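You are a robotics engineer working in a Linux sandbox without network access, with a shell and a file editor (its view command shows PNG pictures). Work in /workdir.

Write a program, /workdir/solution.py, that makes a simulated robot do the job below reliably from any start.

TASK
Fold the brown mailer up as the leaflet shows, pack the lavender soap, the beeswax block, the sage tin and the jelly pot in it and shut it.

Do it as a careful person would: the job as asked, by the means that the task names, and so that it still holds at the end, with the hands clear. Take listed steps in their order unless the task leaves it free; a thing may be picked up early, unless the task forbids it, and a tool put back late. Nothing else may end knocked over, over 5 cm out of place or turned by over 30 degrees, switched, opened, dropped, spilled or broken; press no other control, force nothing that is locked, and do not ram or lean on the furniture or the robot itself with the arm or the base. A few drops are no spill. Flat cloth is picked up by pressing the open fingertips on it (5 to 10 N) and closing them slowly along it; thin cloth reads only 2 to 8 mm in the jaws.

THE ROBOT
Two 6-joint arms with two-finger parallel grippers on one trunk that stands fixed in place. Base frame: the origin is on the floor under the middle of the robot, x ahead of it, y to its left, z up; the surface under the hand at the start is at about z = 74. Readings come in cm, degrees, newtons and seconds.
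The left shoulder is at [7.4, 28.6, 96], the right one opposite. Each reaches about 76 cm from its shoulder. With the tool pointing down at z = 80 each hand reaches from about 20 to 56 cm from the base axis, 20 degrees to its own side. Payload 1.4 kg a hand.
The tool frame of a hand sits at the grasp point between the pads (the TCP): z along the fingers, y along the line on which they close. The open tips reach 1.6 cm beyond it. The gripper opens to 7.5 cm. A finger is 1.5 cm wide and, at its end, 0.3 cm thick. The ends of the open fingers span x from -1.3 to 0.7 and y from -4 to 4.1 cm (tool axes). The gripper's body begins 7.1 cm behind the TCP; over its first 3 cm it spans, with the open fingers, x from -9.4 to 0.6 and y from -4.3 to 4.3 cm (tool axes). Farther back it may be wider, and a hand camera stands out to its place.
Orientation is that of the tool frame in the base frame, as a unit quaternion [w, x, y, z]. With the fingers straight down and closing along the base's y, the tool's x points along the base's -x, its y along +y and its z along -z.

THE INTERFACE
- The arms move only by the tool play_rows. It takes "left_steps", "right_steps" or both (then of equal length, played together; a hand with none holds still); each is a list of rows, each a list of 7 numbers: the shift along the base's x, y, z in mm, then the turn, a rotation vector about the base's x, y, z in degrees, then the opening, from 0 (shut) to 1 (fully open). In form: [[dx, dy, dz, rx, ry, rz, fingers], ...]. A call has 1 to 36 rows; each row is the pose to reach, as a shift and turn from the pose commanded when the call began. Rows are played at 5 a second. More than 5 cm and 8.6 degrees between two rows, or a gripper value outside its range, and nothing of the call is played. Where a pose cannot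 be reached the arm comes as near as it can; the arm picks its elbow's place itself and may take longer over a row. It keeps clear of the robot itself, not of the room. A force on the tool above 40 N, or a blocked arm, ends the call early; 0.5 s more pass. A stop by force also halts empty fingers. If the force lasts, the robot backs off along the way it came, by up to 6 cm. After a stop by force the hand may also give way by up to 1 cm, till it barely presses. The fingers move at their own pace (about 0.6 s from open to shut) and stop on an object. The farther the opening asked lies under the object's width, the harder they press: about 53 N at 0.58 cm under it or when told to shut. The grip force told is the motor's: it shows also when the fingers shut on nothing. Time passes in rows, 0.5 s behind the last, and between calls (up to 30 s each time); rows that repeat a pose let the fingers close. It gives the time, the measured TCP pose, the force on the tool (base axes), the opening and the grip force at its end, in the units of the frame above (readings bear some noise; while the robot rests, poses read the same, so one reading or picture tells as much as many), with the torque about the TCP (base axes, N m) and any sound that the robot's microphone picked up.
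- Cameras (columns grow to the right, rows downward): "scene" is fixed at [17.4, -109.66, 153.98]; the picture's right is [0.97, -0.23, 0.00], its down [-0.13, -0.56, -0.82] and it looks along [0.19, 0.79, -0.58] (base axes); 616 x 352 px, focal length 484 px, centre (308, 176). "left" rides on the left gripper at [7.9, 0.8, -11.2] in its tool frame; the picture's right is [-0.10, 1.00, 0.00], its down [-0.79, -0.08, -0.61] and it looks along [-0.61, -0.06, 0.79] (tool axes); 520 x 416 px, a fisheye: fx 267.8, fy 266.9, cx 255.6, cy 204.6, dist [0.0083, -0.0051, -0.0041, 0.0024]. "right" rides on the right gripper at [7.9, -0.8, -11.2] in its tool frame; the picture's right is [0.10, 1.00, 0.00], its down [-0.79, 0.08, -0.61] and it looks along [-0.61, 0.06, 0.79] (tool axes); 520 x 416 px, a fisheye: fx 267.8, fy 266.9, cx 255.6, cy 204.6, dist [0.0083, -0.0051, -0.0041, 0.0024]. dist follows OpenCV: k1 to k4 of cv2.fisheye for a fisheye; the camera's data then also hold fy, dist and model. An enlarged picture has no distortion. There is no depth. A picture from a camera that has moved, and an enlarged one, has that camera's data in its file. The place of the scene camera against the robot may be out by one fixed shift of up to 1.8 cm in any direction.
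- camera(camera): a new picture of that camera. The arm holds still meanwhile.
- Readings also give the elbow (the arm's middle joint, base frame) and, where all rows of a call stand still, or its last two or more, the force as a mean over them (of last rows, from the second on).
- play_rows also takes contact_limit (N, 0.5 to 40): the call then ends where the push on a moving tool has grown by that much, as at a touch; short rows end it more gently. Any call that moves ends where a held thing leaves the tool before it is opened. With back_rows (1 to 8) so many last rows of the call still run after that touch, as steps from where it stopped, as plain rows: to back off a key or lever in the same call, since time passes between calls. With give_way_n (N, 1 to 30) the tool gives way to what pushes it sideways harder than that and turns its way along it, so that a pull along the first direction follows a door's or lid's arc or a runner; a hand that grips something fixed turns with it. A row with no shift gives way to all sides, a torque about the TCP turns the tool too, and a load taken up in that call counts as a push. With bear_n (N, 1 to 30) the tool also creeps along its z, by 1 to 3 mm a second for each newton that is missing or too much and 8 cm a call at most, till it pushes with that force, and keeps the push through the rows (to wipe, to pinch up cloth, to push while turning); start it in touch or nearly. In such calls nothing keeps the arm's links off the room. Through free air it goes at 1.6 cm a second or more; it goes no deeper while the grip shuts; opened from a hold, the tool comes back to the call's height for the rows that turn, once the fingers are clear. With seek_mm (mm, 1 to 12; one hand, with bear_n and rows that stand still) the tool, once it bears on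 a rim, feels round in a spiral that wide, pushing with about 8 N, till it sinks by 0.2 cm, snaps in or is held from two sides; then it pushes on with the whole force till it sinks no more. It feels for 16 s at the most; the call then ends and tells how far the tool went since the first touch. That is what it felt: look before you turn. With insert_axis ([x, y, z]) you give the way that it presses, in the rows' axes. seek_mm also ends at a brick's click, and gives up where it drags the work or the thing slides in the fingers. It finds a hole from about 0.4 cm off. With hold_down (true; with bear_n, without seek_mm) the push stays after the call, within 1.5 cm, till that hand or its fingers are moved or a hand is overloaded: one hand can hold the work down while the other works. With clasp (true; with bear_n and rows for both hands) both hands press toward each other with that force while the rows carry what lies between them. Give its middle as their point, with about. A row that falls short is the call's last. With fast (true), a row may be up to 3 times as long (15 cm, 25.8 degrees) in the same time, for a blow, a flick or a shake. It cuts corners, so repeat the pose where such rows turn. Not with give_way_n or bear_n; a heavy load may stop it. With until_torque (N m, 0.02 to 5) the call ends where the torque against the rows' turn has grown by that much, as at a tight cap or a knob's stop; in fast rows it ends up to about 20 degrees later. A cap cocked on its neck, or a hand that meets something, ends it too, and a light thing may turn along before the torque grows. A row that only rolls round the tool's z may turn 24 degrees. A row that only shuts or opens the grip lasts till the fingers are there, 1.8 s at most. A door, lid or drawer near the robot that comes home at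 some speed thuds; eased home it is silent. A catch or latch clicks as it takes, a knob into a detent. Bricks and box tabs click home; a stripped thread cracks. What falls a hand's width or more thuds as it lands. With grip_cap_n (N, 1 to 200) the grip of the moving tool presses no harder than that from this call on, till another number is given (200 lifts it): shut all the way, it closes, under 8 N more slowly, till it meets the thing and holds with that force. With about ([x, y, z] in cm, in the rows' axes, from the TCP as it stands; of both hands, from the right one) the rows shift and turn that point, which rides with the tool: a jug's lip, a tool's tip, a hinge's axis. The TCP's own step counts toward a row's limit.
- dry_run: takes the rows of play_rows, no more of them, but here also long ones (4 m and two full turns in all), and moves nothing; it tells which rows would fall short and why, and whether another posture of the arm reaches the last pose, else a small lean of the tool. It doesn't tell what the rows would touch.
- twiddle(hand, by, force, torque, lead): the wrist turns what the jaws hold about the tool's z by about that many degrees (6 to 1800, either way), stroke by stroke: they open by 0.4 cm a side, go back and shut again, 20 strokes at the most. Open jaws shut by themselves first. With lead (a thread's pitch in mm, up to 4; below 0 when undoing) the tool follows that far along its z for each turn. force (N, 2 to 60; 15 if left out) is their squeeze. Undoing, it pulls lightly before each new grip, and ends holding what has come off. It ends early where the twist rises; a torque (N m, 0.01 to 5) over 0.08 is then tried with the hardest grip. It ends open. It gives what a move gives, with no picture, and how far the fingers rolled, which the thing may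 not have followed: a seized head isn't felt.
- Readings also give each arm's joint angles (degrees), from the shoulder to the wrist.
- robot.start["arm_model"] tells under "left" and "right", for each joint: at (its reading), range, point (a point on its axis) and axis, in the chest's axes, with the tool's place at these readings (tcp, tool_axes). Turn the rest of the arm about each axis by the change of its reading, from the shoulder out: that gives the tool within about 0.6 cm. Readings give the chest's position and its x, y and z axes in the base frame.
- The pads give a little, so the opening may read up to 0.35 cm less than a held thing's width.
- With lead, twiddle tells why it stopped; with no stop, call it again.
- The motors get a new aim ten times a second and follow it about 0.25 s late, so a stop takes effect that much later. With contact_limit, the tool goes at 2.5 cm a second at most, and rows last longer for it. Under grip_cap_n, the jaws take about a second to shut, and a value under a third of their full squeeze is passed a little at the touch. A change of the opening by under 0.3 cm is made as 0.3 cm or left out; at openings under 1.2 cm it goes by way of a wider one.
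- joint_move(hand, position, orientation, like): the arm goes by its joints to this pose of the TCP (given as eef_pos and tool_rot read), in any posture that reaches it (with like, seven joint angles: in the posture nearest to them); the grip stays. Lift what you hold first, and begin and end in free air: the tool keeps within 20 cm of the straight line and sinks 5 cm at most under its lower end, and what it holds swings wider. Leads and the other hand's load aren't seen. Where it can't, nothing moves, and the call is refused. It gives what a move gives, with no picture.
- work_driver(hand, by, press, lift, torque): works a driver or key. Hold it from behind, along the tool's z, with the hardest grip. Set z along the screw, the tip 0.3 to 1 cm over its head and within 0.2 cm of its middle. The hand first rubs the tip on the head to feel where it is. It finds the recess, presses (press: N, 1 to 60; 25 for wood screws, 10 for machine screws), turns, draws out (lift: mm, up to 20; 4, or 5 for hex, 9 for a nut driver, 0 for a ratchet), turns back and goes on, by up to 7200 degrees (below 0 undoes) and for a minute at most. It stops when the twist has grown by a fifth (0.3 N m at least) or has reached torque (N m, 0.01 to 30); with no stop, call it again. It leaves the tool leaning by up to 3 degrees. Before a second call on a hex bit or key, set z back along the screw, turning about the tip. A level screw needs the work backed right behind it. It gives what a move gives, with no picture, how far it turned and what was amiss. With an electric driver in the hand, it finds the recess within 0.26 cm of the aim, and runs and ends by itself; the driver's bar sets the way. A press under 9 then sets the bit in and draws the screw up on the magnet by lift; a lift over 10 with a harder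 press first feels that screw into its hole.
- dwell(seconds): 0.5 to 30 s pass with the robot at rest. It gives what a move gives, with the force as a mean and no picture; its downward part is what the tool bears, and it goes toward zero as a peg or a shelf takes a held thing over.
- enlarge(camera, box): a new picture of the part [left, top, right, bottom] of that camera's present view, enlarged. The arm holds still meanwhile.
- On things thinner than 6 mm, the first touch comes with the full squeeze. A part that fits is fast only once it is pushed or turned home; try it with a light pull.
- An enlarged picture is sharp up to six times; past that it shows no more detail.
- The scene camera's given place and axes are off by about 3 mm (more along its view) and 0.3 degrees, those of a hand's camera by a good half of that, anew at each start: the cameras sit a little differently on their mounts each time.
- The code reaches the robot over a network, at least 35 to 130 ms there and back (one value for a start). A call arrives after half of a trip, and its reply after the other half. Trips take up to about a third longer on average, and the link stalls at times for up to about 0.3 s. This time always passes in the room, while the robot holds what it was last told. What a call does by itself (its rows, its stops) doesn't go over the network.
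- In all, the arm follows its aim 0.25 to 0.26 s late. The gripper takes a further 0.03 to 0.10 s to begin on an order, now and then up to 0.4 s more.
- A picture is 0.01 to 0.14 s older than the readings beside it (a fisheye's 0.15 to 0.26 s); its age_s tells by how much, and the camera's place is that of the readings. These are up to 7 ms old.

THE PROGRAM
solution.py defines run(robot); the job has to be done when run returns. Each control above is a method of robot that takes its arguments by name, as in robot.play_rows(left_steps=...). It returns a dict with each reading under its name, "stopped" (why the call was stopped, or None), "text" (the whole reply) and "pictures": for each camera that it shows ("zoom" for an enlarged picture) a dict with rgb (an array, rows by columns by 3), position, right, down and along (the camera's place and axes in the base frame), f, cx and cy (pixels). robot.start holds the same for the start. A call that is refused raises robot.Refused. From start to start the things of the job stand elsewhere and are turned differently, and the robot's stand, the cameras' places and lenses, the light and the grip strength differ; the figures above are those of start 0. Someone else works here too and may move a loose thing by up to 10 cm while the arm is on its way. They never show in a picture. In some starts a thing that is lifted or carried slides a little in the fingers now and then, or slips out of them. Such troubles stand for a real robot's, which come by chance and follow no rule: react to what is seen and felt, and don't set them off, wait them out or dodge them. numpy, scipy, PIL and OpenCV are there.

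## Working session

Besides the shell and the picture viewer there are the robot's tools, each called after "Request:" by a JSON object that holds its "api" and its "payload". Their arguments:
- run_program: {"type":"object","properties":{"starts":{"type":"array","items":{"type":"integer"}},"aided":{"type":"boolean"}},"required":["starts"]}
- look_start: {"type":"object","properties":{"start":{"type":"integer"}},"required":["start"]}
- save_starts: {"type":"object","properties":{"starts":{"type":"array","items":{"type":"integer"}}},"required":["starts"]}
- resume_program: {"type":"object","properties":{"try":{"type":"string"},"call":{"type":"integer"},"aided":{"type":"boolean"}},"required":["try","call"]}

Start 0 reads:
time: 0.0
left_eef_pos: [26.31, 6.32, 98.24]
left_tool_rot: [-0.002, 0.005, 1.0, -0.005]
left_force: [0.3, 0.4, 0.8]
left_ft_torque: [0.04, -0.01, -0.01]
left_width: 7.51
left_grip_force: 0.1
left_joint angles: [43.5, 15.2, 0.0, 86.7, 77.8, 89.5, 43.0]
left_elbow: [12.5, 23.81, 121.49]
right_eef_pos: [33.7, -20.28, 97.41]
right_tool_rot: [-0.003, -0.003, 1.0, 0.005]
right_force: [-0.1, 1.0, -0.6]
right_ft_torque: [-0.01, 0.0, 0.02]
right_width: 7.51
right_grip_force: 0.0
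right_joint angles: [16.6, 14.1, 0.0, 90.1, 76.0, 89.3, 16.1]
right_elbow: [14.09, -27.6, 121.58]
chest position: [0.01, -0.01, 96.0]
chest axes: [[1.0, -0.0002, 0.0], [0.0002, 1.0, 0.0], [0.0, 0.0, 1.0]]
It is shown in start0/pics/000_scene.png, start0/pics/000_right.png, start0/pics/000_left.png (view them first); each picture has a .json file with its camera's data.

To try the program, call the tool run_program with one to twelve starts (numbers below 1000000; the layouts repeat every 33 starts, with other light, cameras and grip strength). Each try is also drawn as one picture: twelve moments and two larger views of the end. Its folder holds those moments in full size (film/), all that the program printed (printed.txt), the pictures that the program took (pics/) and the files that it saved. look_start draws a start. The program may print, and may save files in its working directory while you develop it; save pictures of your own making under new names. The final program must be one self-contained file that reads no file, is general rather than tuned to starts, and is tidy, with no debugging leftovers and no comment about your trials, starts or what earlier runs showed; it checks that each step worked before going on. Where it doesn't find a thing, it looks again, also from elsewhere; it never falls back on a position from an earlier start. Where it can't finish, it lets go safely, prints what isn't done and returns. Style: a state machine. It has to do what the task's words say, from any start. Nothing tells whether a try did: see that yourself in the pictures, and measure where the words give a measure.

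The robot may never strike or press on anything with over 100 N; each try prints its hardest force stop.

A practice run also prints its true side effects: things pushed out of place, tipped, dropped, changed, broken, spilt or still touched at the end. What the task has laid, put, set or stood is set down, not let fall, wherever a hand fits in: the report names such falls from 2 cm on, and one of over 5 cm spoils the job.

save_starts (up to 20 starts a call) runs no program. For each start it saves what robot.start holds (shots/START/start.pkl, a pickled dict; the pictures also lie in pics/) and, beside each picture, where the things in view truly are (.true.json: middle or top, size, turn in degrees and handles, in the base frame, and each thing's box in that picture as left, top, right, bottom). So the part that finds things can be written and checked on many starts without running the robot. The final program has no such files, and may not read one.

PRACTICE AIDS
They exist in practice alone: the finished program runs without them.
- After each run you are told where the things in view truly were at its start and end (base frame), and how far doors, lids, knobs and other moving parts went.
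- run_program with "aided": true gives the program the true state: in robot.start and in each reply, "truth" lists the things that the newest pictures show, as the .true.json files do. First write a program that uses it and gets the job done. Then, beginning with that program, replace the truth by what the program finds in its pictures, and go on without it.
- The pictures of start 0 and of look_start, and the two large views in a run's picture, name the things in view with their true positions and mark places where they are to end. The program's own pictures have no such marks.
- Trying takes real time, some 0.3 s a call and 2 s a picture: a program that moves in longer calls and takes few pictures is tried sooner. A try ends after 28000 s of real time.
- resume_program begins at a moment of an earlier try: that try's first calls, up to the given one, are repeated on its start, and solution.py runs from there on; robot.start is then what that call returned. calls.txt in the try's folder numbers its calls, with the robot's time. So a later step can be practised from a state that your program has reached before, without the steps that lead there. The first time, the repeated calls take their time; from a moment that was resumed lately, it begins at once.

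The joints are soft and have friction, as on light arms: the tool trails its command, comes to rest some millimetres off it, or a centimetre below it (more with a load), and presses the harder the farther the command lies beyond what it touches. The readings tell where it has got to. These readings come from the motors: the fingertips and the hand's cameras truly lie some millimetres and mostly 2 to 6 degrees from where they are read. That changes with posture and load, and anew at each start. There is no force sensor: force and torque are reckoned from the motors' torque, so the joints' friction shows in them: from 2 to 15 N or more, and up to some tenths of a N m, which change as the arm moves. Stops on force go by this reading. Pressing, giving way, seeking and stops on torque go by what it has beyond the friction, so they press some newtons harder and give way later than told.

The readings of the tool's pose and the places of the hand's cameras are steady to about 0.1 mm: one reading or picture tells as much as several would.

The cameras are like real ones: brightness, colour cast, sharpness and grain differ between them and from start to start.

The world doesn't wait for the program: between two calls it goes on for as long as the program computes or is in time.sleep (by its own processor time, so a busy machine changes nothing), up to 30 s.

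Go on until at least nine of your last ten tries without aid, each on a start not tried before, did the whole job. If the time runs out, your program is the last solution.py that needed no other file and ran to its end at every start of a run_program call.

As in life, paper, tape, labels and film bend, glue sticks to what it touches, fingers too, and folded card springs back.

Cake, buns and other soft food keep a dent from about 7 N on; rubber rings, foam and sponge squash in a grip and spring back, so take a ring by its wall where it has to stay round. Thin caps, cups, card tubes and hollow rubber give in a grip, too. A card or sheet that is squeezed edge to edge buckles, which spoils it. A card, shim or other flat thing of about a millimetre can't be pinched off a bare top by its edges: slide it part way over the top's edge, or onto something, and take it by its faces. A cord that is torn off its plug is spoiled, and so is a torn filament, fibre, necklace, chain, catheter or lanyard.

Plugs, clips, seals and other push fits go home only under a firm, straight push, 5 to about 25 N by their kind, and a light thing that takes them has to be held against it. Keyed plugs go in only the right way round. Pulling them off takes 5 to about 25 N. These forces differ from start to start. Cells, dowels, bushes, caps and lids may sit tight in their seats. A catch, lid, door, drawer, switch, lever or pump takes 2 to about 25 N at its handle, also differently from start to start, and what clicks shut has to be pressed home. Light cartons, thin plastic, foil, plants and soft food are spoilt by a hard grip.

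```bash
cd /workdir; ls -laR . | head -50; cat start0/pics/*.json; nproc; free -g; python3 -c "import cv2, scipy, numpy; print(cv2.__version__, scipy.__version__, numpy.__version__)"
```

```text
.:
total 16
drwxr-xr-x  4 agent agent 4096 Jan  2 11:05 .
drwxr-xr-x 22 root  root  4096 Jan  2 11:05 ..
drwxr-xr-x  2 agent agent 4096 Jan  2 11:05 pics
drwxr-xr-x  3 agent agent 4096 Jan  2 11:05 start0

./pics:
total 8
drwxr-xr-x 2 agent agent 4096 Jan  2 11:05 .
drwxr-xr-x 4 agent agent 4096 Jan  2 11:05 ..

./start0:
total 12
drwxr-xr-x 3 agent agent 4096 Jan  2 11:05 .
drwxr-xr-x 4 agent agent 4096 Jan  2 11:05 ..
drwxr-xr-x 2 agent agent 4096 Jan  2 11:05 pics

./start0/pics:
total 1004
drwxr-xr-x 2 agent agent   4096 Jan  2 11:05 .
drwxr-xr-x 3 agent agent   4096 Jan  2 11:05 ..
-rw-r--r-- 1 agent agent    271 Jan  1  1970 000_left.json
-rw-r--r-- 1 agent agent 293763 Jan  1  1970 000_left.png
-rw-r--r-- 1 agent agent    274 Jan  1  1970 000_right.json
-rw-r--r-- 1 agent agent 354904 Jan  1  1970 000_right.png
-rw-r--r-- 1 agent agent    195 Jan  1  1970 000_scene.json
-rw-r--r-- 1 agent agent 353088 Jan  1  1970 000_scene.png
{"position": [18.57, 7.39, 109.44], "right": [0.107, 0.9942, -0.0109], "down": [0.7876, -0.078, 0.6112], "along": [0.6068, -0.074, -0.7914], "f": 267.8, "cx": 255.6, "cy": 204.6, "fy": 266.9, "dist": [0.0083, -0.0051, -0.0041, 0.0024], "model": "fisheye", "age_s": 0.219}{"position": [25.82, -21.26, 108.71], "right": [-0.1052, 0.9945, 0.0103], "down": [0.7901, 0.0772, 0.6081], "along": [0.6039, 0.0721, -0.7937], "f": 267.8, "cx": 255.6, "cy": 204.6, "fy": 266.9, "dist": [0.0083, -0.0051, -0.0041, 0.0024], "model": "fisheye", "age_s": 0.191}{"position": [17.4, -109.66, 153.98], "right": [0.9732, -0.23, 0.0], "down": [-0.1329, -0.5622, -0.8163], "along":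 [0.1877, 0.7944, -0.5777], "f": 483.6, "cx": 308.0, "cy": 176.0, "age_s": 0.093}2
               total        used        free      shared  buff/cache   available
Mem:               3           0           3           0           0           3
Swap:              0           0           0
4.12.0 1.16.1 2.3.5
```

View /workdir/start0/pics/000_scene.png

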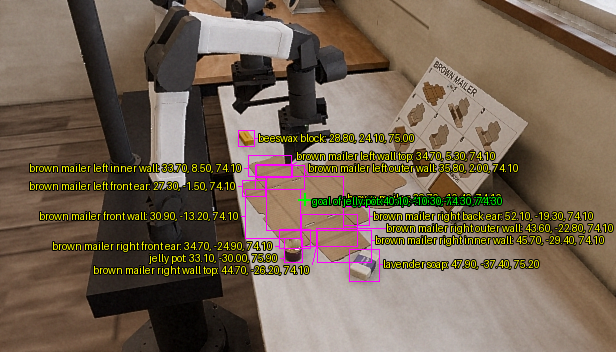

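View /workdir/start0/pics/000_right.png

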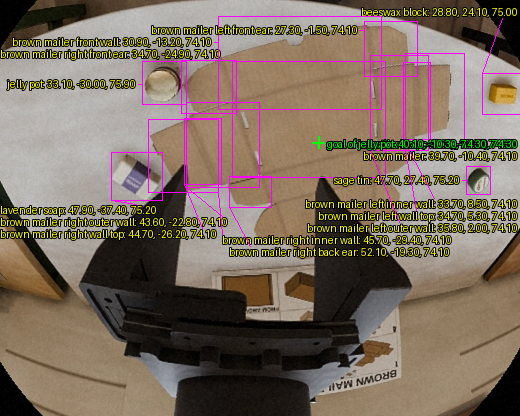

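View /workdir/start0/pics/000_left.png

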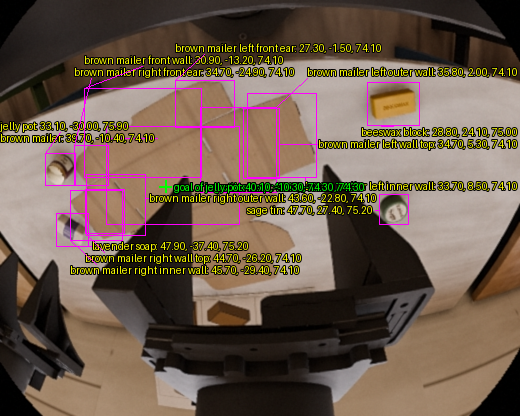

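Request:
{"api": "save_starts", "payload": {"starts": [0,1,2,3,4,5,6,7,8,9,10,11,12,13,14,15,16,17,18,19]}}

```text
shots/0: start.pkl, pics/000_scene.true.json, pics/000_right.true.json, pics/000_left.true.json
shots/1: start.pkl, pics/000_scene.true.json, pics/000_right.true.json, pics/000_left.true.json
shots/2: start.pkl, pics/000_scene.true.json, pics/000_right.true.json, pics/000_left.true.json
shots/3: start.pkl, pics/000_scene.true.json, pics/000_right.true.json, pics/000_left.true.json
shots/4: start.pkl, pics/000_scene.true.json, pics/000_right.true.json, pics/000_left.true.json
shots/5: start.pkl, pics/000_scene.true.json, pics/000_right.true.json, pics/000_left.true.json
shots/6: start.pkl, pics/000_scene.true.json, pics/000_right.true.json, pics/000_left.true.json
shots/7: start.pkl, pics/000_scene.true.json, pics/000_right.true.json, pics/000_left.true.json
shots/8: start.pkl, pics/000_scene.true.json, pics/000_right.true.json, pics/000_left.true.json
shots/9: start.pkl, pics/000_scene.true.json, pics/000_right.true.json, pics/000_left.true.json
shots/10: start.pkl, pics/000_scene.true.json, pics/000_right.true.json, pics/000_left.true.json
shots/11: start.pkl, pics/000_scene.true.json, pics/000_right.true.json, pics/000_left.true.json
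shots/12: start.pkl, pics/000_scene.true.json, pics/000_right.true.json, pics/000_left.true.json
shots/13: start.pkl, pics/000_scene.true.json, pics/000_right.true.json, pics/000_left.true.json
shots/14: start.pkl, pics/000_scene.true.json, pics/000_right.true.json, pics/000_left.true.json
shots/15: start.pkl, pics/000_scene.true.json, pics/000_right.true.json, pics/000_left.true.json
shots/16: start.pkl, pics/000_scene.true.json, pics/000_right.true.json, pics/000_left.true.json
shots/17: start.pkl, pics/000_scene.true.json, pics/000_right.true.json, pics/000_left.true.json
shots/18: start.pkl, pics/000_scene.true.json, pics/000_right.true.json, pics/000_left.true.json
shots/19: start.pkl, pics/000_scene.true.json, pics/000_right.true.json, pics/000_left.true.json
```

```bash
cd /workdir; ls -R shots | head -40; cat shots/0/pics/*scene.true.json
```

```text
shots:
0
1
10
11
12
13
14
15
16
17
18
19
2
3
4
5
6
7
8
9

shots/0:
pics
start.pkl

shots/0/pics:
000_left.json
000_left.png
000_left.true.json
000_right.json
000_right.png
000_right.true.json
000_scene.json
000_scene.png
000_scene.true.json

shots/1:
pics
start.pkl
{"time_s": 0.0, "things": [{"name": "brown mailer", "centre": [39.7, -10.4, 74.1], "size": [19.6, 12.3, 0.3], "yaw": -72.0, "tilt": 0, "foot_top_z": [74.0, 74.3], "box": [266, 176, 343, 230]}, {"name": "lavender soap", "centre": [47.9, -37.4, 75.2], "size": [7.0, 4.4, 2.4], "yaw": 47.0, "tilt": 0, "foot_top_z": [74.0, 76.4], "box": [349, 249, 379, 281]}, {"name": "brown mailer inside", "top": [40.1, -10.3, 74.3], "size": [15.2, 9.6], "yaw": -72.0}, {"name": "beeswax block", "centre": [28.8, 24.1, 75.0], "size": [6.4, 3.2, 2.0], "yaw": 102.0, "tilt": 0, "foot_top_z": [74.0, 76.0], "box": [238, 130, 254, 146]}, {"name": "sage tin", "centre": [47.7, 27.4, 75.2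], "size": [4.9, 4.9, 2.4], "yaw": 30.0, "tilt": 0, "foot_top_z": [74.0, 76.4]}, {"name": "jelly pot", "centre": [33.1, -30.0, 75.9], "size": [4.3, 4.3, 3.9], "yaw": -141.0, "tilt": 0, "foot_top_z": [74.0, 77.9], "box": [284, 238, 302, 262]}, {"name": "brown mailer right front ear", "centre": [34.7, -24.9, 74.1], "handles": [[35.7, -26.9, 74.1]], "moves": "turns", "axis": [-0.95, -0.3, 0.0], "pivot": [33.6, -22.3, 74.1], "now": -0.0, "shut_open": [90.0, 0.0], "box": [279, 229, 310, 248]}, {"name": "brown mailer front wall", "centre": [30.9, -13.2, 74.1], "moves": "turns", "axis": [-0.3, 0.95, 0.0], "pivot": [33.8, -12.3, 74.1], "now": 0.0, "shut_open": [90.0, 0.0], "box": [245, 189, 300, 238]}, {"name": "brown mailer left front ear", "centre": [27.3, -1.5, 74.1], "handles": [[27.0, 0.7, 74.1]], "moves": "turns", "axis": [0.95, 0.3, 0.0], "pivot": [27.9, -4.2, 74.1], "now": -0.0, "shut_open": [90.0, 0.0], "box": [242, 180, 265, 196]}, {"name": "brown mailer left inner wall", "centre": [33.7, 8.5, 74.1], "handles": [[33.0, 10.8, 74.1]], "moves": "turns", "axis": [0.95, 0.3, 0.0], "pivot": [34.6, 5.6, 74.1], "now": 0.0, "shut_open": [90.0, 0.0], "box": [248, 155, 291, 176]}, {"name": "brown mailer left wall top", "centre": [34.7, 5.3, 74.1], "moves": "turns", "axis": [0.95, 0.3, 0.0], "pivot": [34.8, 4.9, 74.1], "now": 0.0, "shut_open": [90.0, 0.0], "box": [256, 164, 292, 177]}, {"name": "brown mailer right outer wall", "centre": [43.6, -22.8, 74.1], "moves": "turns", "axis": [-0.95, -0.3, 0.0], "pivot": [42.7, -19.8, 74.1], "now": 0.0, "shut_open": [90.0, 0.0], "box": [301, 214, 357, 246]}, {"name": "brown mailer left outer wall", "centre": [35.8, 2.0, 74.1], "moves": "turns", "axis": [0.95, 0.3, 0.0], "pivot": [36.7, -1.1, 74.1], "now": 0.0, "shut_open": [90.0, 0.0], "box":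 [255, 165, 304, 189]}, {"name": "brown mailer right wall top", "centre": [44.7, -26.2, 74.1], "moves": "turns", "axis": [-0.95, -0.3, 0.0], "pivot": [44.6, -25.8, 74.1], "now": 0.0, "shut_open": [90.0, 0.0], "box": [316, 228, 357, 246]}, {"name": "brown mailer right inner wall", "centre": [45.7, -29.4, 74.1], "handles": [[46.4, -31.6, 74.1]], "moves": "turns", "axis": [-0.95, -0.3, 0.0], "pivot": [44.8, -26.5, 74.1], "now": 0.0, "shut_open": [90.0, 0.0], "box": [317, 230, 371, 262]}, {"name": "brown mailer right back ear", "centre": [52.1, -19.3, 74.1], "handles": [[52.4, -21.5, 74.1]], "moves": "turns", "axis": [-0.95, -0.3, 0.0], "pivot": [51.5, -16.6, 74.1], "now": 0.0, "shut_open": [90.0, 0.0], "box": [343, 206, 369, 225]}]}
```

```bash
cd /workdir; python3 - <<'E'
import json,pickle
s=pickle.load(open('shots/0/start.pkl','rb'))
for k,v in s.items():
    if k=='pictures':
        for c,p in v.items(): print(c,{a:(b if a!='rgb' else b.shape) for a,b in p.items()})
    else: print(k,repr(v))
seen={}
for c in ['scene','left','right']:
    for t in json.load(open(f'shots/0/pics/000_{c}.true.json'))['things']:
        t.pop('box',None); seen[t['name']]=t
for t in seen.values(): print(t)
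for i in range(20):
    seen={}
    for c in ['scene','left','right']:
        for t in json.load(open(f'shots/{i}/pics/000_{c}.true.json'))['things']:
            t.pop('box',None); seen[t['name']]=t
    print(i,len(seen))
    for n,t in seen.items():
        if 'size' in t: print('   ',n,t.get('centre',t.get('top')),t['size'],t['yaw'])
E
```

```text
stopped None
text 'time: 0.0\nleft_eef_pos: [26.31, 6.32, 98.24]\nleft_tool_rot: [-0.002, 0.005, 1.0, -0.005]\nleft_force: [0.3, 0.4, 0.8]\nleft_ft_torque: [0.04, -0.01, -0.01]\nleft_width: 7.51\nleft_grip_force: 0.1\nleft_joint angles: [43.5, 15.2, 0.0, 86.7, 77.8, 89.5, 43.0]\nleft_elbow: [12.5, 23.81, 121.49]\nright_eef_pos: [33.7, -20.28, 97.41]\nright_tool_rot: [-0.003, -0.003, 1.0, 0.005]\nright_force: [-0.1, 1.0, -0.6]\nright_ft_torque: [-0.01, 0.0, 0.02]\nright_width: 7.51\nright_grip_force: 0.0\nright_joint angles: [16.6, 14.1, 0.0, 90.1, 76.0, 89.3, 16.1]\nright_elbow: [14.09, -27.6, 121.58]\nchest position: [0.01, -0.01, 96.0]\nchest axes: [[1.0, -0.0002, 0.0], [0.0002, 1.0, 0.0], [0.0, 0.0, 1.0]]'
time 0.0
left_eef_pos [26.31, 6.32, 98.24]
left_tool_rot [-0.002, 0.005, 1.0, -0.005]
left_force [0.3, 0.4, 0.8]
left_ft_torque [0.04, -0.01, -0.01]
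left_width 7.51
left_grip_force 0.1
left_joint angles [43.5, 15.2, 0.0, 86.7, 77.8, 89.5, 43.0]
left_elbow [12.5, 23.81, 121.49]
right_eef_pos [33.7, -20.28, 97.41]
right_tool_rot [-0.003, -0.003, 1.0, 0.005]
right_force [-0.1, 1.0, -0.6]
right_ft_torque [-0.01, 0.0, 0.02]
right_width 7.51
right_grip_force 0.0
right_joint angles [16.6, 14.1, 0.0, 90.1, 76.0, 89.3, 16.1]
right_elbow [14.09, -27.6, 121.58]
chest position [0.01, -0.01, 96.0]
chest axes [[1.0, -0.0002, 0.0], [0.0002, 1.0, 0.0], [0.0, 0.0, 1.0]]
scene {'position': array([  17.4 , -109.66,  153.98]), 'right': array([ 0.9732, -0.23  ,  0.    ]), 'down': array([-0.1329, -0.5622, -0.8163]), 'along': array([ 0.1877,  0.7944, -0.5777]), 'f': 483.6, 'cx': 308.0, 'cy': 176.0, 'age_s': 0.093, 'rgb': (352, 616, 3)}
right {'position': array([ 25.82, -21.26, 108.71]), 'right': array([-0.1052,  0.9945,  0.0103]), 'down': array([0.7901, 0.0772, 0.6081]), 'along': array([ 0.6039,  0.0721, -0.7937]), 'f': 267.8, 'cx': 255.6, 'cy': 204.6, 'fy': 266.9, 'dist': array([ 0.0083, -0.0051, -0.0041,  0.0024]), 'model': 'fisheye', 'age_s': 0.191, 'rgb': (416, 520, 3)}
left {'position': array([ 18.57,   7.39, 109.44]), 'right': array([ 0.107 ,  0.9942, -0.0109]), 'down': array([ 0.7876, -0.078 ,  0.6112]), 'along': array([ 0.6068, -0.074 , -0.7914]), 'f': 267.8, 'cx': 255.6, 'cy': 204.6, 'fy': 266.9, 'dist': array([ 0.0083, -0.0051, -0.0041,  0.0024]), 'model': 'fisheye', 'age_s': 0.219, 'rgb': (416, 520, 3)}
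arm_model {'left': {'at': [43.54, 15.21, 0.0, 86.74, 77.78, 89.46, 42.97], 'range': [[-148.0, 173.0], [-88.0, 118.0], [0.0, 0.0], [2.0, 175.0], [-88.0, 88.0], [2.0, 178.0], [-118.0, 118.0]], 'point': [[6.0, 30.0, -4.09], [7.45, 28.62, 0.0], [7.45, 28.62, 0.0], [12.47, 23.85, 25.47], [30.74, 6.48, 26.27], [33.63, 3.74, 18.89], [30.76, 6.42, 15.34]], 'axis': [[0.0, 0.0, -1.0], [0.6889, 0.7249, 0.0], [0.0, 0.0, 0.0], [0.6889, 0.7249, 0.0], [0.6889, 0.7249, 0.0], [0.7249, -0.6889, 0.0046], [0.0032, 0.0101, 0.9999]], 'slides': [False, False, False, False, False, False, False], 'tcp': [26.32, 6.34, 2.25], 'tool_axes': [[-0.9999, 0.0101, 0.0031], [0.01, 0.9999, -0.0101], [-0.0032, -0.0101, -0.9999]]}, 'right': {'at': [16.55, 14.07, 0.0, 90.12, 76.01, 89.3, 16.13], 'range': [[-148.0, 173.0], [-88.0, 118.0], [0.0, 0.0], [2.0, 175.0], [-88.0, 88.0], [2.0, 178.0], [-118.0, 118.0]], 'point': [[6.0, -30.0, -4.09], [7.92, -29.43, 0.0], [7.92, -29.43, 0.0], [14.07, -27.6, 25.61], [38.25, -20.41, 25.42], [42.01, -19.3, 18.01], [38.2, -20.39, 14.49]], 'axis': [[0.0, 0.0, 1.0], [-0.2849, 0.9586, 0.0], [0.0, 0.0, 0.0], [-0.2849, 0.9586, 0.0], [-0.2849, 0.9586, 0.0], [-0.9586, -0.2849, 0.0034], [-0.0067, 0.0107, -0.9999]], 'slides': [False, False, False, False, False, False, False], 'tcp': [33.71, -20.28, 1.42], 'tool_axes': [[-1.0, -0.0074, 0.0067], [-0.0073, 0.9999, 0.0107], [-0.0067, 0.0107, -0.9999]]}}
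{'name': 'brown mailer', 'centre': [39.7, -10.4, 74.1], 'size': [19.6, 12.3, 0.3], 'yaw': -72.0, 'tilt': 0, 'foot_top_z': [74.0, 74.3]}
{'name': 'lavender soap', 'centre': [47.9, -37.4, 75.2], 'size': [7.0, 4.4, 2.4], 'yaw': 47.0, 'tilt': 0, 'foot_top_z': [74.0, 76.4]}
{'name': 'brown mailer inside', 'top': [40.1, -10.3, 74.3], 'size': [15.2, 9.6], 'yaw': -72.0}
{'name': 'beeswax block', 'centre': [28.8, 24.1, 75.0], 'size': [6.4, 3.2, 2.0], 'yaw': 102.0, 'tilt': 0, 'foot_top_z': [74.0, 76.0]}
{'name': 'sage tin', 'centre': [47.7, 27.4, 75.2], 'size': [4.9, 4.9, 2.4], 'yaw': 30.0, 'tilt': 0, 'foot_top_z': [74.0, 76.4]}
{'name': 'jelly pot', 'centre': [33.1, -30.0, 75.9], 'size': [4.3, 4.3, 3.9], 'yaw': -141.0, 'tilt': 0, 'foot_top_z': [74.0, 77.9]}
{'name': 'brown mailer right front ear', 'centre': [34.7, -24.9, 74.1], 'handles': [[35.7, -26.9, 74.1]], 'moves': 'turns', 'axis': [-0.95, -0.3, 0.0], 'pivot': [33.6, -22.3, 74.1], 'now': -0.0, 'shut_open': [90.0, 0.0]}
{'name': 'brown mailer front wall', 'centre': [30.9, -13.2, 74.1], 'moves': 'turns', 'axis': [-0.3, 0.95, 0.0], 'pivot': [33.8, -12.3, 74.1], 'now': 0.0, 'shut_open': [90.0, 0.0]}
{'name': 'brown mailer left front ear', 'centre': [27.3, -1.5, 74.1], 'handles': [[27.0, 0.7, 74.1]], 'moves': 'turns', 'axis': [0.95, 0.3, 0.0], 'pivot': [27.9, -4.2, 74.1], 'now': -0.0, 'shut_open': [90.0, 0.0]}
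{'name': 'brown mailer left inner wall', 'centre': [33.7, 8.5, 74.1], 'handles': [[33.0, 10.8, 74.1]], 'moves': 'turns', 'axis': [0.95, 0.3, 0.0], 'pivot': [34.6, 5.6, 74.1], 'now': 0.0, 'shut_open': [90.0, 0.0]}
{'name': 'brown mailer left wall top', 'centre': [34.7, 5.3, 74.1], 'moves': 'turns', 'axis': [0.95, 0.3, 0.0], 'pivot': [34.8, 4.9, 74.1], 'now': 0.0, 'shut_open': [90.0, 0.0]}
{'name': 'brown mailer right outer wall', 'centre': [43.6, -22.8, 74.1], 'moves': 'turns', 'axis': [-0.95, -0.3, 0.0], 'pivot': [42.7, -19.8, 74.1], 'now': 0.0, 'shut_open': [90.0, 0.0]}
{'name': 'brown mailer left outer wall', 'centre': [35.8, 2.0, 74.1], 'moves': 'turns', 'axis': [0.95, 0.3, 0.0], 'pivot': [36.7, -1.1, 74.1], 'now': 0.0, 'shut_open': [90.0, 0.0]}
{'name': 'brown mailer right wall top', 'centre': [44.7, -26.2, 74.1], 'moves': 'turns', 'axis': [-0.95, -0.3, 0.0], 'pivot': [44.6, -25.8, 74.1], 'now': 0.0, 'shut_open': [90.0, 0.0]}
{'name': 'brown mailer right inner wall', 'centre': [45.7, -29.4, 74.1], 'handles': [[46.4, -31.6, 74.1]], 'moves': 'turns', 'axis': [-0.95, -0.3, 0.0], 'pivot': [44.8, -26.5, 74.1], 'now': 0.0, 'shut_open': [90.0, 0.0]}
{'name': 'brown mailer right back ear', 'centre': [52.1, -19.3, 74.1], 'handles': [[52.4, -21.5, 74.1]], 'moves': 'turns', 'axis': [-0.95, -0.3, 0.0], 'pivot': [51.5, -16.6, 74.1], 'now': 0.0, 'shut_open': [90.0, 0.0]}
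0 16
    brown mailer [39.7, -10.4, 74.1] [19.6, 12.3, 0.3] -72.0
    lavender soap [47.9, -37.4, 75.2] [7.0, 4.4, 2.4] 47.0
    brown mailer inside [40.1, -10.3, 74.3] [15.2, 9.6] -72.0
    beeswax block [28.8, 24.1, 75.0] [6.4, 3.2, 2.0] 102.0
    sage tin [47.7, 27.4, 75.2] [4.9, 4.9, 2.4] 30.0
    jelly pot [33.1, -30.0, 75.9] [4.3, 4.3, 3.9] -141.0
1 11
    brown mailer [43.4, 6.8, 74.1] [19.6, 12.3, 0.3] -96.0
    lavender soap [63.7, -29.2, 75.2] [7.0, 4.4, 2.4] -145.0
    brown mailer inside [43.8, 6.8, 74.3] [15.2, 9.6] -96.0
    beeswax block [59.9, 27.2, 75.0] [6.4, 3.2, 2.0] 84.0
    sage tin [56.0, 44.8, 75.2] [4.9, 4.9, 2.4] -67.0
    jelly pot [35.3, -32.6, 75.9] [4.3, 4.3, 3.9] 13.0
2 16
    brown mailer [43.6, -7.6, 74.1] [19.6, 12.3, 0.3] -81.0
    lavender soap [62.1, -25.6, 75.2] [7.0, 4.4, 2.4] -52.0
    brown mailer inside [44.0, -7.5, 74.3] [15.2, 9.6] -81.0
    beeswax block [33.9, 19.3, 75.0] [6.4, 3.2, 2.0] -5.0
    sage tin [41.8, 31.8, 75.2] [4.9, 4.9, 2.4] 102.0
    jelly pot [50.3, -38.9, 75.9] [4.3, 4.3, 3.9] 173.0
3 16
    brown mailer [33.7, 5.3, 74.1] [19.6, 12.3, 0.3] -118.0
    lavender soap [52.6, -24.4, 75.2] [7.0, 4.4, 2.4] 95.0
    brown mailer inside [34.1, 5.1, 74.3] [15.2, 9.6] -118.0
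    beeswax block [30.3, 33.9, 75.0] [6.4, 3.2, 2.0] -141.0
    sage tin [59.8, 21.9, 75.2] [4.9, 4.9, 2.4] -174.0
    jelly pot [35.0, -25.0, 75.9] [4.3, 4.3, 3.9] -19.0
4 16
    brown mailer [36.3, 2.7, 74.1] [19.6, 12.3, 0.3] -119.0
    lavender soap [51.8, -26.1, 75.2] [7.0, 4.4, 2.4] -149.0
    brown mailer inside [36.6, 2.5, 74.3] [15.2, 9.6] -119.0
    beeswax block [57.2, 25.9, 75.0] [6.4, 3.2, 2.0] 178.0
    sage tin [36.0, 27.5, 75.2] [4.9, 4.9, 2.4] 27.0
    jelly pot [40.6, -36.4, 75.9] [4.3, 4.3, 3.9] 4.0
5 16
    brown mailer [44.5, -0.9, 74.1] [19.6, 12.3, 0.3] -118.0
    lavender soap [62.5, -34.5, 75.2] [7.0, 4.4, 2.4] 167.0
    brown mailer inside [44.9, -1.1, 74.3] [15.2, 9.6] -118.0
    beeswax block [68.6, 11.3, 75.0] [6.4, 3.2, 2.0] 4.0
    sage tin [38.1, 23.1, 75.2] [4.9, 4.9, 2.4] 159.0
    jelly pot [38.3, -37.3, 75.9] [4.3, 4.3, 3.9] -58.0
6 16
    brown mailer [40.1, -5.1, 74.1] [19.6, 12.3, 0.3] -93.0
    lavender soap [30.8, -41.1, 75.2] [7.0, 4.4, 2.4] -154.0
    brown mailer inside [40.5, -5.2, 74.3] [15.2, 9.6] -93.0
    beeswax block [64.7, 16.0, 75.0] [6.4, 3.2, 2.0] -134.0
    sage tin [55.6, 14.9, 75.2] [4.9, 4.9, 2.4] -179.0
    jelly pot [58.1, -30.2, 75.9] [4.3, 4.3, 3.9] 57.0
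7 16
    brown mailer [36.7, -0.4, 74.1] [19.6, 12.3, 0.3] -85.0
    lavender soap [51.5, -28.0, 75.2] [7.0, 4.4, 2.4] -77.0
    brown mailer inside [37.1, -0.4, 74.3] [15.2, 9.6] -85.0
    beeswax block [50.8, 22.1, 75.0] [6.4, 3.2, 2.0] 146.0
    sage tin [25.8, 39.3, 75.2] [4.9, 4.9, 2.4] 9.0
    jelly pot [22.7, -29.1, 75.9] [4.3, 4.3, 3.9] -21.0
8 16
    brown mailer [45.0, -6.0, 74.1] [19.6, 12.3, 0.3] -112.0
    lavender soap [54.3, -35.5, 75.2] [7.0, 4.4, 2.4] 117.0
    brown mailer inside [45.3, -6.1, 74.3] [15.2, 9.6] -112.0
    beeswax block [58.6, 21.2, 75.0] [6.4, 3.2, 2.0] -122.0
    sage tin [35.3, 26.9, 75.2] [4.9, 4.9, 2.4] 102.0
    jelly pot [36.0, -31.7, 75.9] [4.3, 4.3, 3.9] 92.0
9 16
    brown mailer [38.7, 7.8, 74.1] [19.6, 12.3, 0.3] -84.0
    lavender soap [48.4, -24.3, 75.2] [7.0, 4.4, 2.4] 118.0
    brown mailer inside [39.1, 7.9, 74.3] [15.2, 9.6] -84.0
    beeswax block [63.6, 29.1, 75.0] [6.4, 3.2, 2.0] 8.0
    sage tin [36.7, 48.5, 75.2] [4.9, 4.9, 2.4] 31.0
    jelly pot [55.3, -7.4, 75.9] [4.3, 4.3, 3.9] -92.0
10 16
    brown mailer [35.2, 4.5, 74.1] [19.6, 12.3, 0.3] -119.0
    lavender soap [59.9, -21.7, 75.2] [7.0, 4.4, 2.4] 106.0
    brown mailer inside [35.6, 4.3, 74.3] [15.2, 9.6] -119.0
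    beeswax block [53.8, 28.5, 75.0] [6.4, 3.2, 2.0] 67.0
    sage tin [23.4, 25.3, 75.2] [4.9, 4.9, 2.4] 151.0
    jelly pot [25.3, -32.3, 75.9] [4.3, 4.3, 3.9] -128.0
11 16
    brown mailer [44.4, 5.7, 74.1] [19.6, 12.3, 0.3] -55.0
    lavender soap [58.8, -24.7, 75.2] [7.0, 4.4, 2.4] 170.0
    brown mailer inside [44.7, 5.9, 74.3] [15.2, 9.6] -55.0
    beeswax block [42.5, 31.4, 75.0] [6.4, 3.2, 2.0] -110.0
    sage tin [32.6, 31.6, 75.2] [4.9, 4.9, 2.4] 131.0
    jelly pot [50.2, -31.7, 75.9] [4.3, 4.3, 3.9] -18.0
12 16
    brown mailer [28.2, -0.6, 74.1] [19.6, 12.3, 0.3] -64.0
    lavender soap [50.8, -15.1, 75.2] [7.0, 4.4, 2.4] 63.0
    brown mailer inside [28.6, -0.4, 74.3] [15.2, 9.6] -64.0
    beeswax block [47.5, 32.8, 75.0] [6.4, 3.2, 2.0] 177.0
    sage tin [26.4, 39.2, 75.2] [4.9, 4.9, 2.4] -132.0
    jelly pot [20.7, -23.6, 75.9] [4.3, 4.3, 3.9] -99.0
13 16
    brown mailer [35.6, -8.7, 74.1] [19.6, 12.3, 0.3] -106.0
    lavender soap [57.1, -30.9, 75.2] [7.0, 4.4, 2.4] -87.0
    brown mailer inside [36.0, -8.8, 74.3] [15.2, 9.6] -106.0
    beeswax block [40.1, 28.6, 75.0] [6.4, 3.2, 2.0] 69.0
    sage tin [30.0, 24.7, 75.2] [4.9, 4.9, 2.4] 97.0
    jelly pot [51.2, -38.6, 75.9] [4.3, 4.3, 3.9] 95.0
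14 16
    brown mailer [43.5, 1.9, 74.1] [19.6, 12.3, 0.3] -81.0
    lavender soap [59.7, -13.4, 75.2] [7.0, 4.4, 2.4] 84.0
    brown mailer inside [43.9, 2.0, 74.3] [15.2, 9.6] -81.0
    beeswax block [50.0, 40.0, 75.0] [6.4, 3.2, 2.0] -17.0
    sage tin [40.6, 39.3, 75.2] [4.9, 4.9, 2.4] 140.0
    jelly pot [48.9, -30.1, 75.9] [4.3, 4.3, 3.9] -163.0
15 16
    brown mailer [34.4, 0.3, 74.1] [19.6, 12.3, 0.3] -90.0
    lavender soap [55.4, -23.8, 75.2] [7.0, 4.4, 2.4] -66.0
    brown mailer inside [34.8, 0.3, 74.3] [15.2, 9.6] -90.0
    beeswax block [42.8, 37.0, 75.0] [6.4, 3.2, 2.0] -31.0
    sage tin [64.9, 20.8, 75.2] [4.9, 4.9, 2.4] 13.0
    jelly pot [63.5, -21.9, 75.9] [4.3, 4.3, 3.9] -15.0
16 16
    brown mailer [45.9, -11.4, 74.1] [19.6, 12.3, 0.3] -58.0
    lavender soap [60.3, -34.1, 75.2] [7.0, 4.4, 2.4] -179.0
    brown mailer inside [46.2, -11.2, 74.3] [15.2, 9.6] -58.0
    beeswax block [52.3, 19.6, 75.0] [6.4, 3.2, 2.0] -169.0
    sage tin [36.7, 20.5, 75.2] [4.9, 4.9, 2.4] 5.0
    jelly pot [46.7, -43.0, 75.9] [4.3, 4.3, 3.9] -78.0
17 16
    brown mailer [43.4, -4.5, 74.1] [19.6, 12.3, 0.3] -92.0
    lavender soap [63.2, -26.3, 75.2] [7.0, 4.4, 2.4] 121.0
    brown mailer inside [43.8, -4.5, 74.3] [15.2, 9.6] -92.0
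    beeswax block [51.2, 26.7, 75.0] [6.4, 3.2, 2.0] 124.0
    sage tin [33.2, 26.6, 75.2] [4.9, 4.9, 2.4] -26.0
    jelly pot [35.7, -35.0, 75.9] [4.3, 4.3, 3.9] 10.0
18 16
    brown mailer [37.8, -1.9, 74.1] [19.6, 12.3, 0.3] -125.0
    lavender soap [34.5, -32.6, 75.2] [7.0, 4.4, 2.4] 110.0
    brown mailer inside [38.1, -2.1, 74.3] [15.2, 9.6] -125.0
    beeswax block [43.1, 35.4, 75.0] [6.4, 3.2, 2.0] -176.0
    sage tin [30.9, 23.4, 75.2] [4.9, 4.9, 2.4] 98.0
    jelly pot [24.4, -24.9, 75.9] [4.3, 4.3, 3.9] -116.0
19 16
    brown mailer [40.9, -0.1, 74.1] [19.6, 12.3, 0.3] -78.0
    lavender soap [65.9, -16.1, 75.2] [7.0, 4.4, 2.4] 107.0
    brown mailer inside [41.3, 0.0, 74.3] [15.2, 9.6] -78.0
    beeswax block [47.1, 25.3, 75.0] [6.4, 3.2, 2.0] -85.0
    sage tin [28.6, 29.9, 75.2] [4.9, 4.9, 2.4] -16.0
    jelly pot [45.6, -27.7, 75.9] [4.3, 4.3, 3.9] -34.0
```

Request:
{"api": "save_starts", "payload": {"starts": [20,21,22,23,24,25,26,27,28,29,30,31,32]}}

```text
shots/20: start.pkl, pics/000_scene.true.json, pics/000_right.true.json, pics/000_left.true.json
shots/21: start.pkl, pics/000_scene.true.json, pics/000_right.true.json, pics/000_left.true.json
shots/22: start.pkl, pics/000_scene.true.json, pics/000_right.true.json, pics/000_left.true.json
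shots/23: start.pkl, pics/000_scene.true.json, pics/000_right.true.json, pics/000_left.true.json
shots/24: start.pkl, pics/000_scene.true.json, pics/000_right.true.json, pics/000_left.true.json
shots/25: start.pkl, pics/000_scene.true.json, pics/000_right.true.json, pics/000_left.true.json
shots/26: start.pkl, pics/000_scene.true.json, pics/000_right.true.json, pics/000_left.true.json
shots/27: start.pkl, pics/000_scene.true.json, pics/000_right.true.json, pics/000_left.true.json
shots/28: start.pkl, pics/000_scene.true.json, pics/000_right.true.json, pics/000_left.true.json
shots/29: start.pkl, pics/000_scene.true.json, pics/000_right.true.json, pics/000_left.true.json
shots/30: start.pkl, pics/000_scene.true.json, pics/000_right.true.json, pics/000_left.true.json
shots/31: start.pkl, pics/000_scene.true.json, pics/000_right.true.json, pics/000_left.true.json
shots/32: start.pkl, pics/000_scene.true.json, pics/000_right.true.json, pics/000_left.true.json
```

```bash
cd /workdir; mkdir -p dev; python3 - <<'E'
from PIL import Image
ims=[Image.open(f'shots/{i}/pics/000_scene.png') for i in range(6)]
W,H=ims[0].size
o=Image.new('RGB',(W*2,H*3))
for i,m in enumerate(ims): o.paste(m,((i%2)*W,(i//2)*H))
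o.save('dev/m.png')
E
cat > solution.py <<'E'
import numpy as np
from PIL import Image
def run(robot):
    print(robot.start.get('truth'))
    r=robot.enlarge(camera='scene',box=[390,50,560,200])
    Image.fromarray(r['pictures']['zoom']['rgb']).save('leaf.png')
    print(r['text'])
    r=robot.enlarge(camera='scene',box=[230,130,410,270])
    r=robot.enlarge(camera='scene',box=[405,60,500,130])
    r=robot.enlarge(camera='scene',box=[440,100,535,170])
    r=robot.enlarge(camera='scene',box=[385,110,480,180])
    r=robot.enlarge(camera='scene',box=[410,140,505,210])
E
```

```text
(no output)
```

Request:
{"api": "run_program", "payload": {"starts": [0], "aided": true}}

```text
start 0: the program ran to its end; ended at 1 s after 6 calls; force stops 0; side effects: none; picture: runs/003_start0/film.png
truly, at the start (base frame, cm): brown mailer middle [39.7, -10.4, 74.1], turned -72.0 degrees; lavender soap middle [47.9, -37.4, 75.2], turned 47.0 degrees; brown mailer inside top [40.1, -10.3, 74.3], turned -72.0 degrees; beeswax block middle [28.8, 24.1, 75.0], turned 102.0 degrees; sage tin middle [47.7, 27.4, 75.2], turned 30.0 degrees; jelly pot middle [33.1, -30.0, 75.9], turned -141.0 degrees; brown mailer right front ear middle [34.7, -24.9, 74.1], turned to -0.0 degrees (shut 90.0, open 0.0); brown mailer front wall middle [30.9, -13.2, 74.1], turned to 0.0 degrees (shut 90.0, open 0.0); brown mailer left front ear middle [27.3, -1.5, 74.1], turned to -0.0 degrees (shut 90.0, open 0.0); brown mailer left inner wall middle [33.7, 8.5, 74.1], turned to 0.0 degrees (shut 90.0, open 0.0); brown mailer left wall top middle [34.7, 5.3, 74.1], turned to 0.0 degrees (shut 90.0, open 0.0); brown mailer right outer wall middle [43.6, -22.8, 74.1], turned to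 0.0 degrees (shut 90.0, open 0.0); brown mailer left outer wall middle [35.8, 2.0, 74.1], turned to 0.0 degrees (shut 90.0, open 0.0); brown mailer right wall top middle [44.7, -26.2, 74.1], turned to 0.0 degrees (shut 90.0, open 0.0); brown mailer right inner wall middle [45.7, -29.4, 74.1], turned to 0.0 degrees (shut 90.0, open 0.0); brown mailer right back ear middle [52.1, -19.3, 74.1], turned to 0.0 degrees (shut 90.0, open 0.0)
truly, at the end (base frame, cm): brown mailer middle [39.7, -10.4, 74.1], turned -72.0 degrees; lavender soap middle [47.9, -37.4, 75.2], turned 47.0 degrees; brown mailer inside top [40.1, -10.3, 74.3], turned -72.0 degrees; beeswax block middle [28.8, 24.1, 75.0], turned 102.0 degrees; sage tin middle [47.7, 27.4, 75.2], turned 30.0 degrees; jelly pot middle [33.1, -30.0, 75.9], turned -141.0 degrees; brown mailer right front ear middle [34.7, -24.9, 74.1], turned to -0.0 degrees (shut 90.0, open 0.0); brown mailer front wall middle [30.9, -13.2, 74.1], turned to 0.0 degrees (shut 90.0, open 0.0); brown mailer left front ear middle [27.3, -1.5, 74.1], turned to -0.0 degrees (shut 90.0, open 0.0); brown mailer left inner wall middle [33.7, 8.5, 74.1], turned to 0.0 degrees (shut 90.0, open 0.0); brown mailer left wall top middle [34.7, 5.3, 74.1], turned to 0.0 degrees (shut 90.0, open 0.0); brown mailer right outer wall middle [43.6, -22.8, 74.1], turned to 0.0 degrees (shut 90.0, open 0.0); brown mailer left outer wall middle [35.8, 2.0, 74.1], turned to 0.0 degrees (shut 90.0, open 0.0); brown mailer right wall top middle [44.7, -26.2, 74.1], turned to 0.0 degrees (shut 90.0, open 0.0); brown mailer right inner wall middle [45.7, -29.4, 74.1], turned to 0.0 degrees (shut 90.0, open 0.0); brown mailer right back ear middle [52.1, -19.3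, 74.1], turned to 0.0 degrees (shut 90.0, open 0.0)
truly, parts that move: brown mailer right front ear turns from 90 (shut) to 0 (open) degrees: -0 at the start, -0 to -0 on the way, -0 at the end; brown mailer front wall turns from 90 (shut) to 0 (open) degrees: 0 at the start, 0 to 0 on the way, 0 at the end; brown mailer left front ear turns from 90 (shut) to 0 (open) degrees: -0 at the start, -0 to -0 on the way, -0 at the end; brown mailer left inner wall turns from 90 (shut) to 0 (open) degrees: 0 at the start, 0 to 0 on the way, 0 at the end; brown mailer left wall top turns from 90 (shut) to 0 (open) degrees: 0 at the start, 0 to 0 on the way, 0 at the end; brown mailer right outer wall turns from 90 (shut) to 0 (open) degrees: 0 at the start, 0 to 0 on the way, 0 at the end; brown mailer left outer wall turns from 90 (shut) to 0 (open) degrees: 0 at the start, 0 to 0 on the way, 0 at the end; brown mailer right wall top turns from 90 (shut) to 0 (open) degrees: 0 at the start, 0 to 0 on the way, 0 at the end
0.3, 74.3], 'size': [15.2, 9.6], 'yaw': -72.0}, {'name': 'beeswax block', 'centre': [28.8, 24.1, 75.0], 'size': [6.4, 3.2, 2.0], 'yaw': 102.0, 'tilt': 0, 'foot_top_z': [74.0, 76.0]}, {'name': 'sage tin', 'centre': [47.7, 27.4, 75.2], 'size': [4.9, 4.9, 2.4], 'yaw': 30.0, 'tilt': 0, 'foot_top_z': [74.0, 76.4]}, {'name': 'jelly pot', 'centre': [33.1, -30.0, 75.9], 'size': [4.3, 4.3, 3.9], 'yaw': -141.0, 'tilt': 0, 'foot_top_z': [74.0, 77.9]}, {'name': 'brown mailer right front ear', 'centre': [34.7, -24.9, 74.1], 'handles': [[35.7, -26.9, 74.1]], 'moves': 'turns', 'axis': [-0.95, -0.3, 0.0], 'pivot': [33.6, -22.3, 74.1], 'now': -0.0, 'shut_open': [90.0, 0.0]}, {'name': 'brown mailer front wall', 'centre': [30.9, -13.2, 74.1], 'moves': 'turns', 'axis': [-0.3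, 0.95, 0.0], 'pivot': [33.8, -12.3, 74.1], 'now': 0.0, 'shut_open': [90.0, 0.0]}, {'name': 'brown mailer left front ear', 'centre': [27.3, -1.5, 74.1], 'handles': [[27.0, 0.7, 74.1]], 'moves': 'turns', 'axis': [0.95, 0.3, 0.0], 'pivot': [27.9, -4.2, 74.1], 'now': -0.0, 'shut_open': [90.0, 0.0]}, {'name': 'brown mailer left inner wall', 'centre': [33.7, 8.5, 74.1], 'handles': [[33.0, 10.8, 74.1]], 'moves': 'turns', 'axis': [0.95, 0.3, 0.0], 'pivot': [34.6, 5.6, 74.1], 'now': 0.0, 'shut_open': [90.0, 0.0]}, {'name': 'brown mailer left wall top', 'centre': [34.7, 5.3, 74.1], 'moves': 'turns', 'axis': [0.95, 0.3, 0.0], 'pivot': [34.8, 4.9, 74.1], 'now': 0.0, 'shut_open': [90.0, 0.0]}, {'name': 'brown mailer right outer wall', 'centre': [43.6, -22.8, 74.1], 'moves': 'turns', 'axis': [-0.95, -0.3, 0.0], 'pivot': [42.7, -19.8, 74.1], 'now': 0.0, 'shut_open': [90.0, 0.0]}, {'name': 'brown mailer left outer wall', 'centre': [35.8, 2.0, 74.1], 'moves': 'turns', 'axis': [0.95, 0.3, 0.0], 'pivot': [36.7, -1.1, 74.1], 'now': 0.0, 'shut_open': [90.0, 0.0]}, {'name': 'brown mailer right wall top', 'centre': [44.7, -26.2, 74.1], 'moves': 'turns', 'axis': [-0.95, -0.3, 0.0], 'pivot': [44.6, -25.8, 74.1], 'now': 0.0, 'shut_open': [90.0, 0.0]}, {'name': 'brown mailer right inner wall', 'centre': [45.7, -29.4, 74.1], 'handles': [[46.4, -31.6, 74.1]], 'moves': 'turns', 'axis': [-0.95, -0.3, 0.0], 'pivot': [44.8, -26.5, 74.1], 'now': 0.0, 'shut_open': [90.0, 0.0]}, {'name': 'brown mailer right back ear', 'centre': [52.1, -19.3, 74.1], 'handles': [[52.4, -21.5, 74.1]], 'moves': 'turns', 'axis': [-0.95, -0.3, 0.0], 'pivot': [51.5, -16.6, 74.1], 'now': 0.0, 'shut_open': [90.0, 0.0]}]
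2.35 times; it has an f, cx and cy of its own
```

View /workdir/dev/m.png

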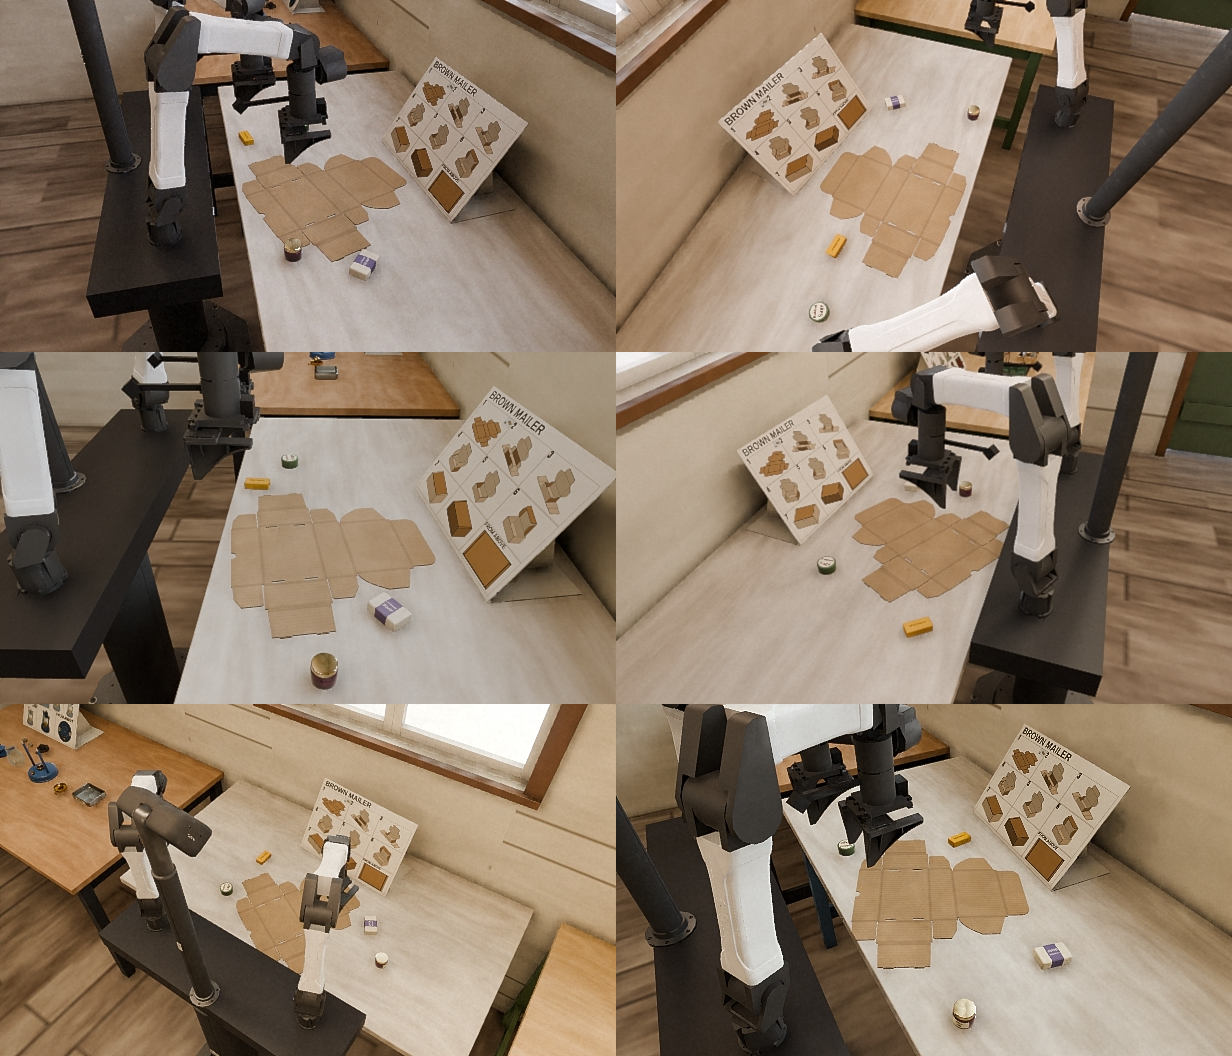

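```bash
cd /workdir; ls -R runs/003_start0; cat runs/003_start0/calls.txt; cat runs/003_start0/pics/001*.json
```

```text
runs/003_start0:
calls.txt
film
film.png
leaf.png
pics
printed.txt
solution.py

runs/003_start0/film:
00_0s.png
01_0s.png
02_0s.png
03_0s.png
04_0s.png
05_0s.png
06_1s.png
07_1s.png
08_1s.png
09_1s.png
10_1s.png
11_1s.png

runs/003_start0/pics:
000_left.json
000_left.png
000_right.json
000_right.png
000_scene.json
000_scene.png
001_zoom.json
001_zoom.png
002_zoom.json
002_zoom.png
003_zoom.json
003_zoom.png
004_zoom.json
004_zoom.png
005_zoom.json
005_zoom.png
006_zoom.json
006_zoom.png
1 0.0 s enlarge
2 0.2 s enlarge
3 0.2 s enlarge
4 0.4 s enlarge
5 0.5 s enlarge
6 0.5 s enlarge
{"position": [17.4, -109.66, 153.98], "right": [0.9732, -0.23, 0.0], "down": [-0.1329, -0.5622, -0.8163], "along": [0.1877, 0.7944, -0.5777], "f": 1134.7, "cx": -83.9, "cy": 295.7, "age_s": 0.066}
```

View /workdir/runs/003_start0/leaf.png

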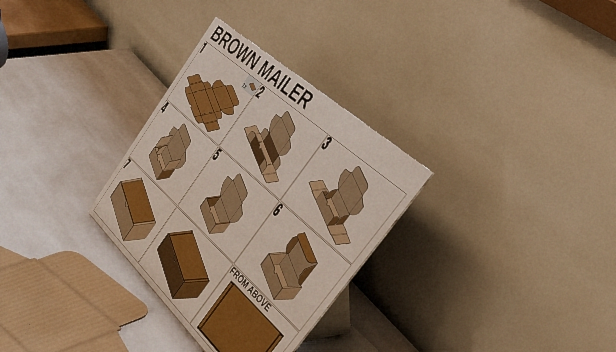

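```bash
cd /workdir; cat > solution.py <<'E'
import numpy as np
from PIL import Image
from scipy.spatial.transform import Rotation as Rot
def q2R(q): return Rot.from_quat([q[1],q[2],q[3],q[0]])
DOWN=Rot.from_matrix(np.diag([-1.,1,-1]))
def run(robot):
    st=robot.start
    cmd={h:[np.array(st[h+'_eef_pos']),q2R(st[h+'_tool_rot'])] for h in ('left','right')}
    def go(h,p,R,g=1):
        p0,R0=cmd[h]; d=np.array(p)-p0; rv=np.degrees((R*R0.inv()).as_rotvec())
        n=int(max(np.linalg.norm(d)/3,np.linalg.norm(rv)/8))+1
        rows=[[*(d*10*k/n),*(rv*k/n),g] for k in range(1,n+1)]
        r=robot.play_rows(**{h+'_steps':rows}); cmd[h]=[np.array(p,float),R]
        print(r['text']); print(list(r['pictures']))
        return r
    go('left',[26,30,100],DOWN)
    r=go('right',[45,-5,105],Rot.from_euler('y',-25,degrees=True)*DOWN)
    robot.camera(camera='right')
    robot.enlarge(camera='right',box=[130,30,390,238])
    r=go('right',[52,0,103],Rot.from_euler('y',-35,degrees=True)*DOWN)
    robot.camera(camera='right')
    robot.enlarge(camera='right',box=[130,30,390,238])
    r=go('right',[25,-30,105],DOWN)
    robot.camera(camera='scene')
    robot.enlarge(camera='scene',box=[230,140,410,270])
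E
```

```text
(no output)
```

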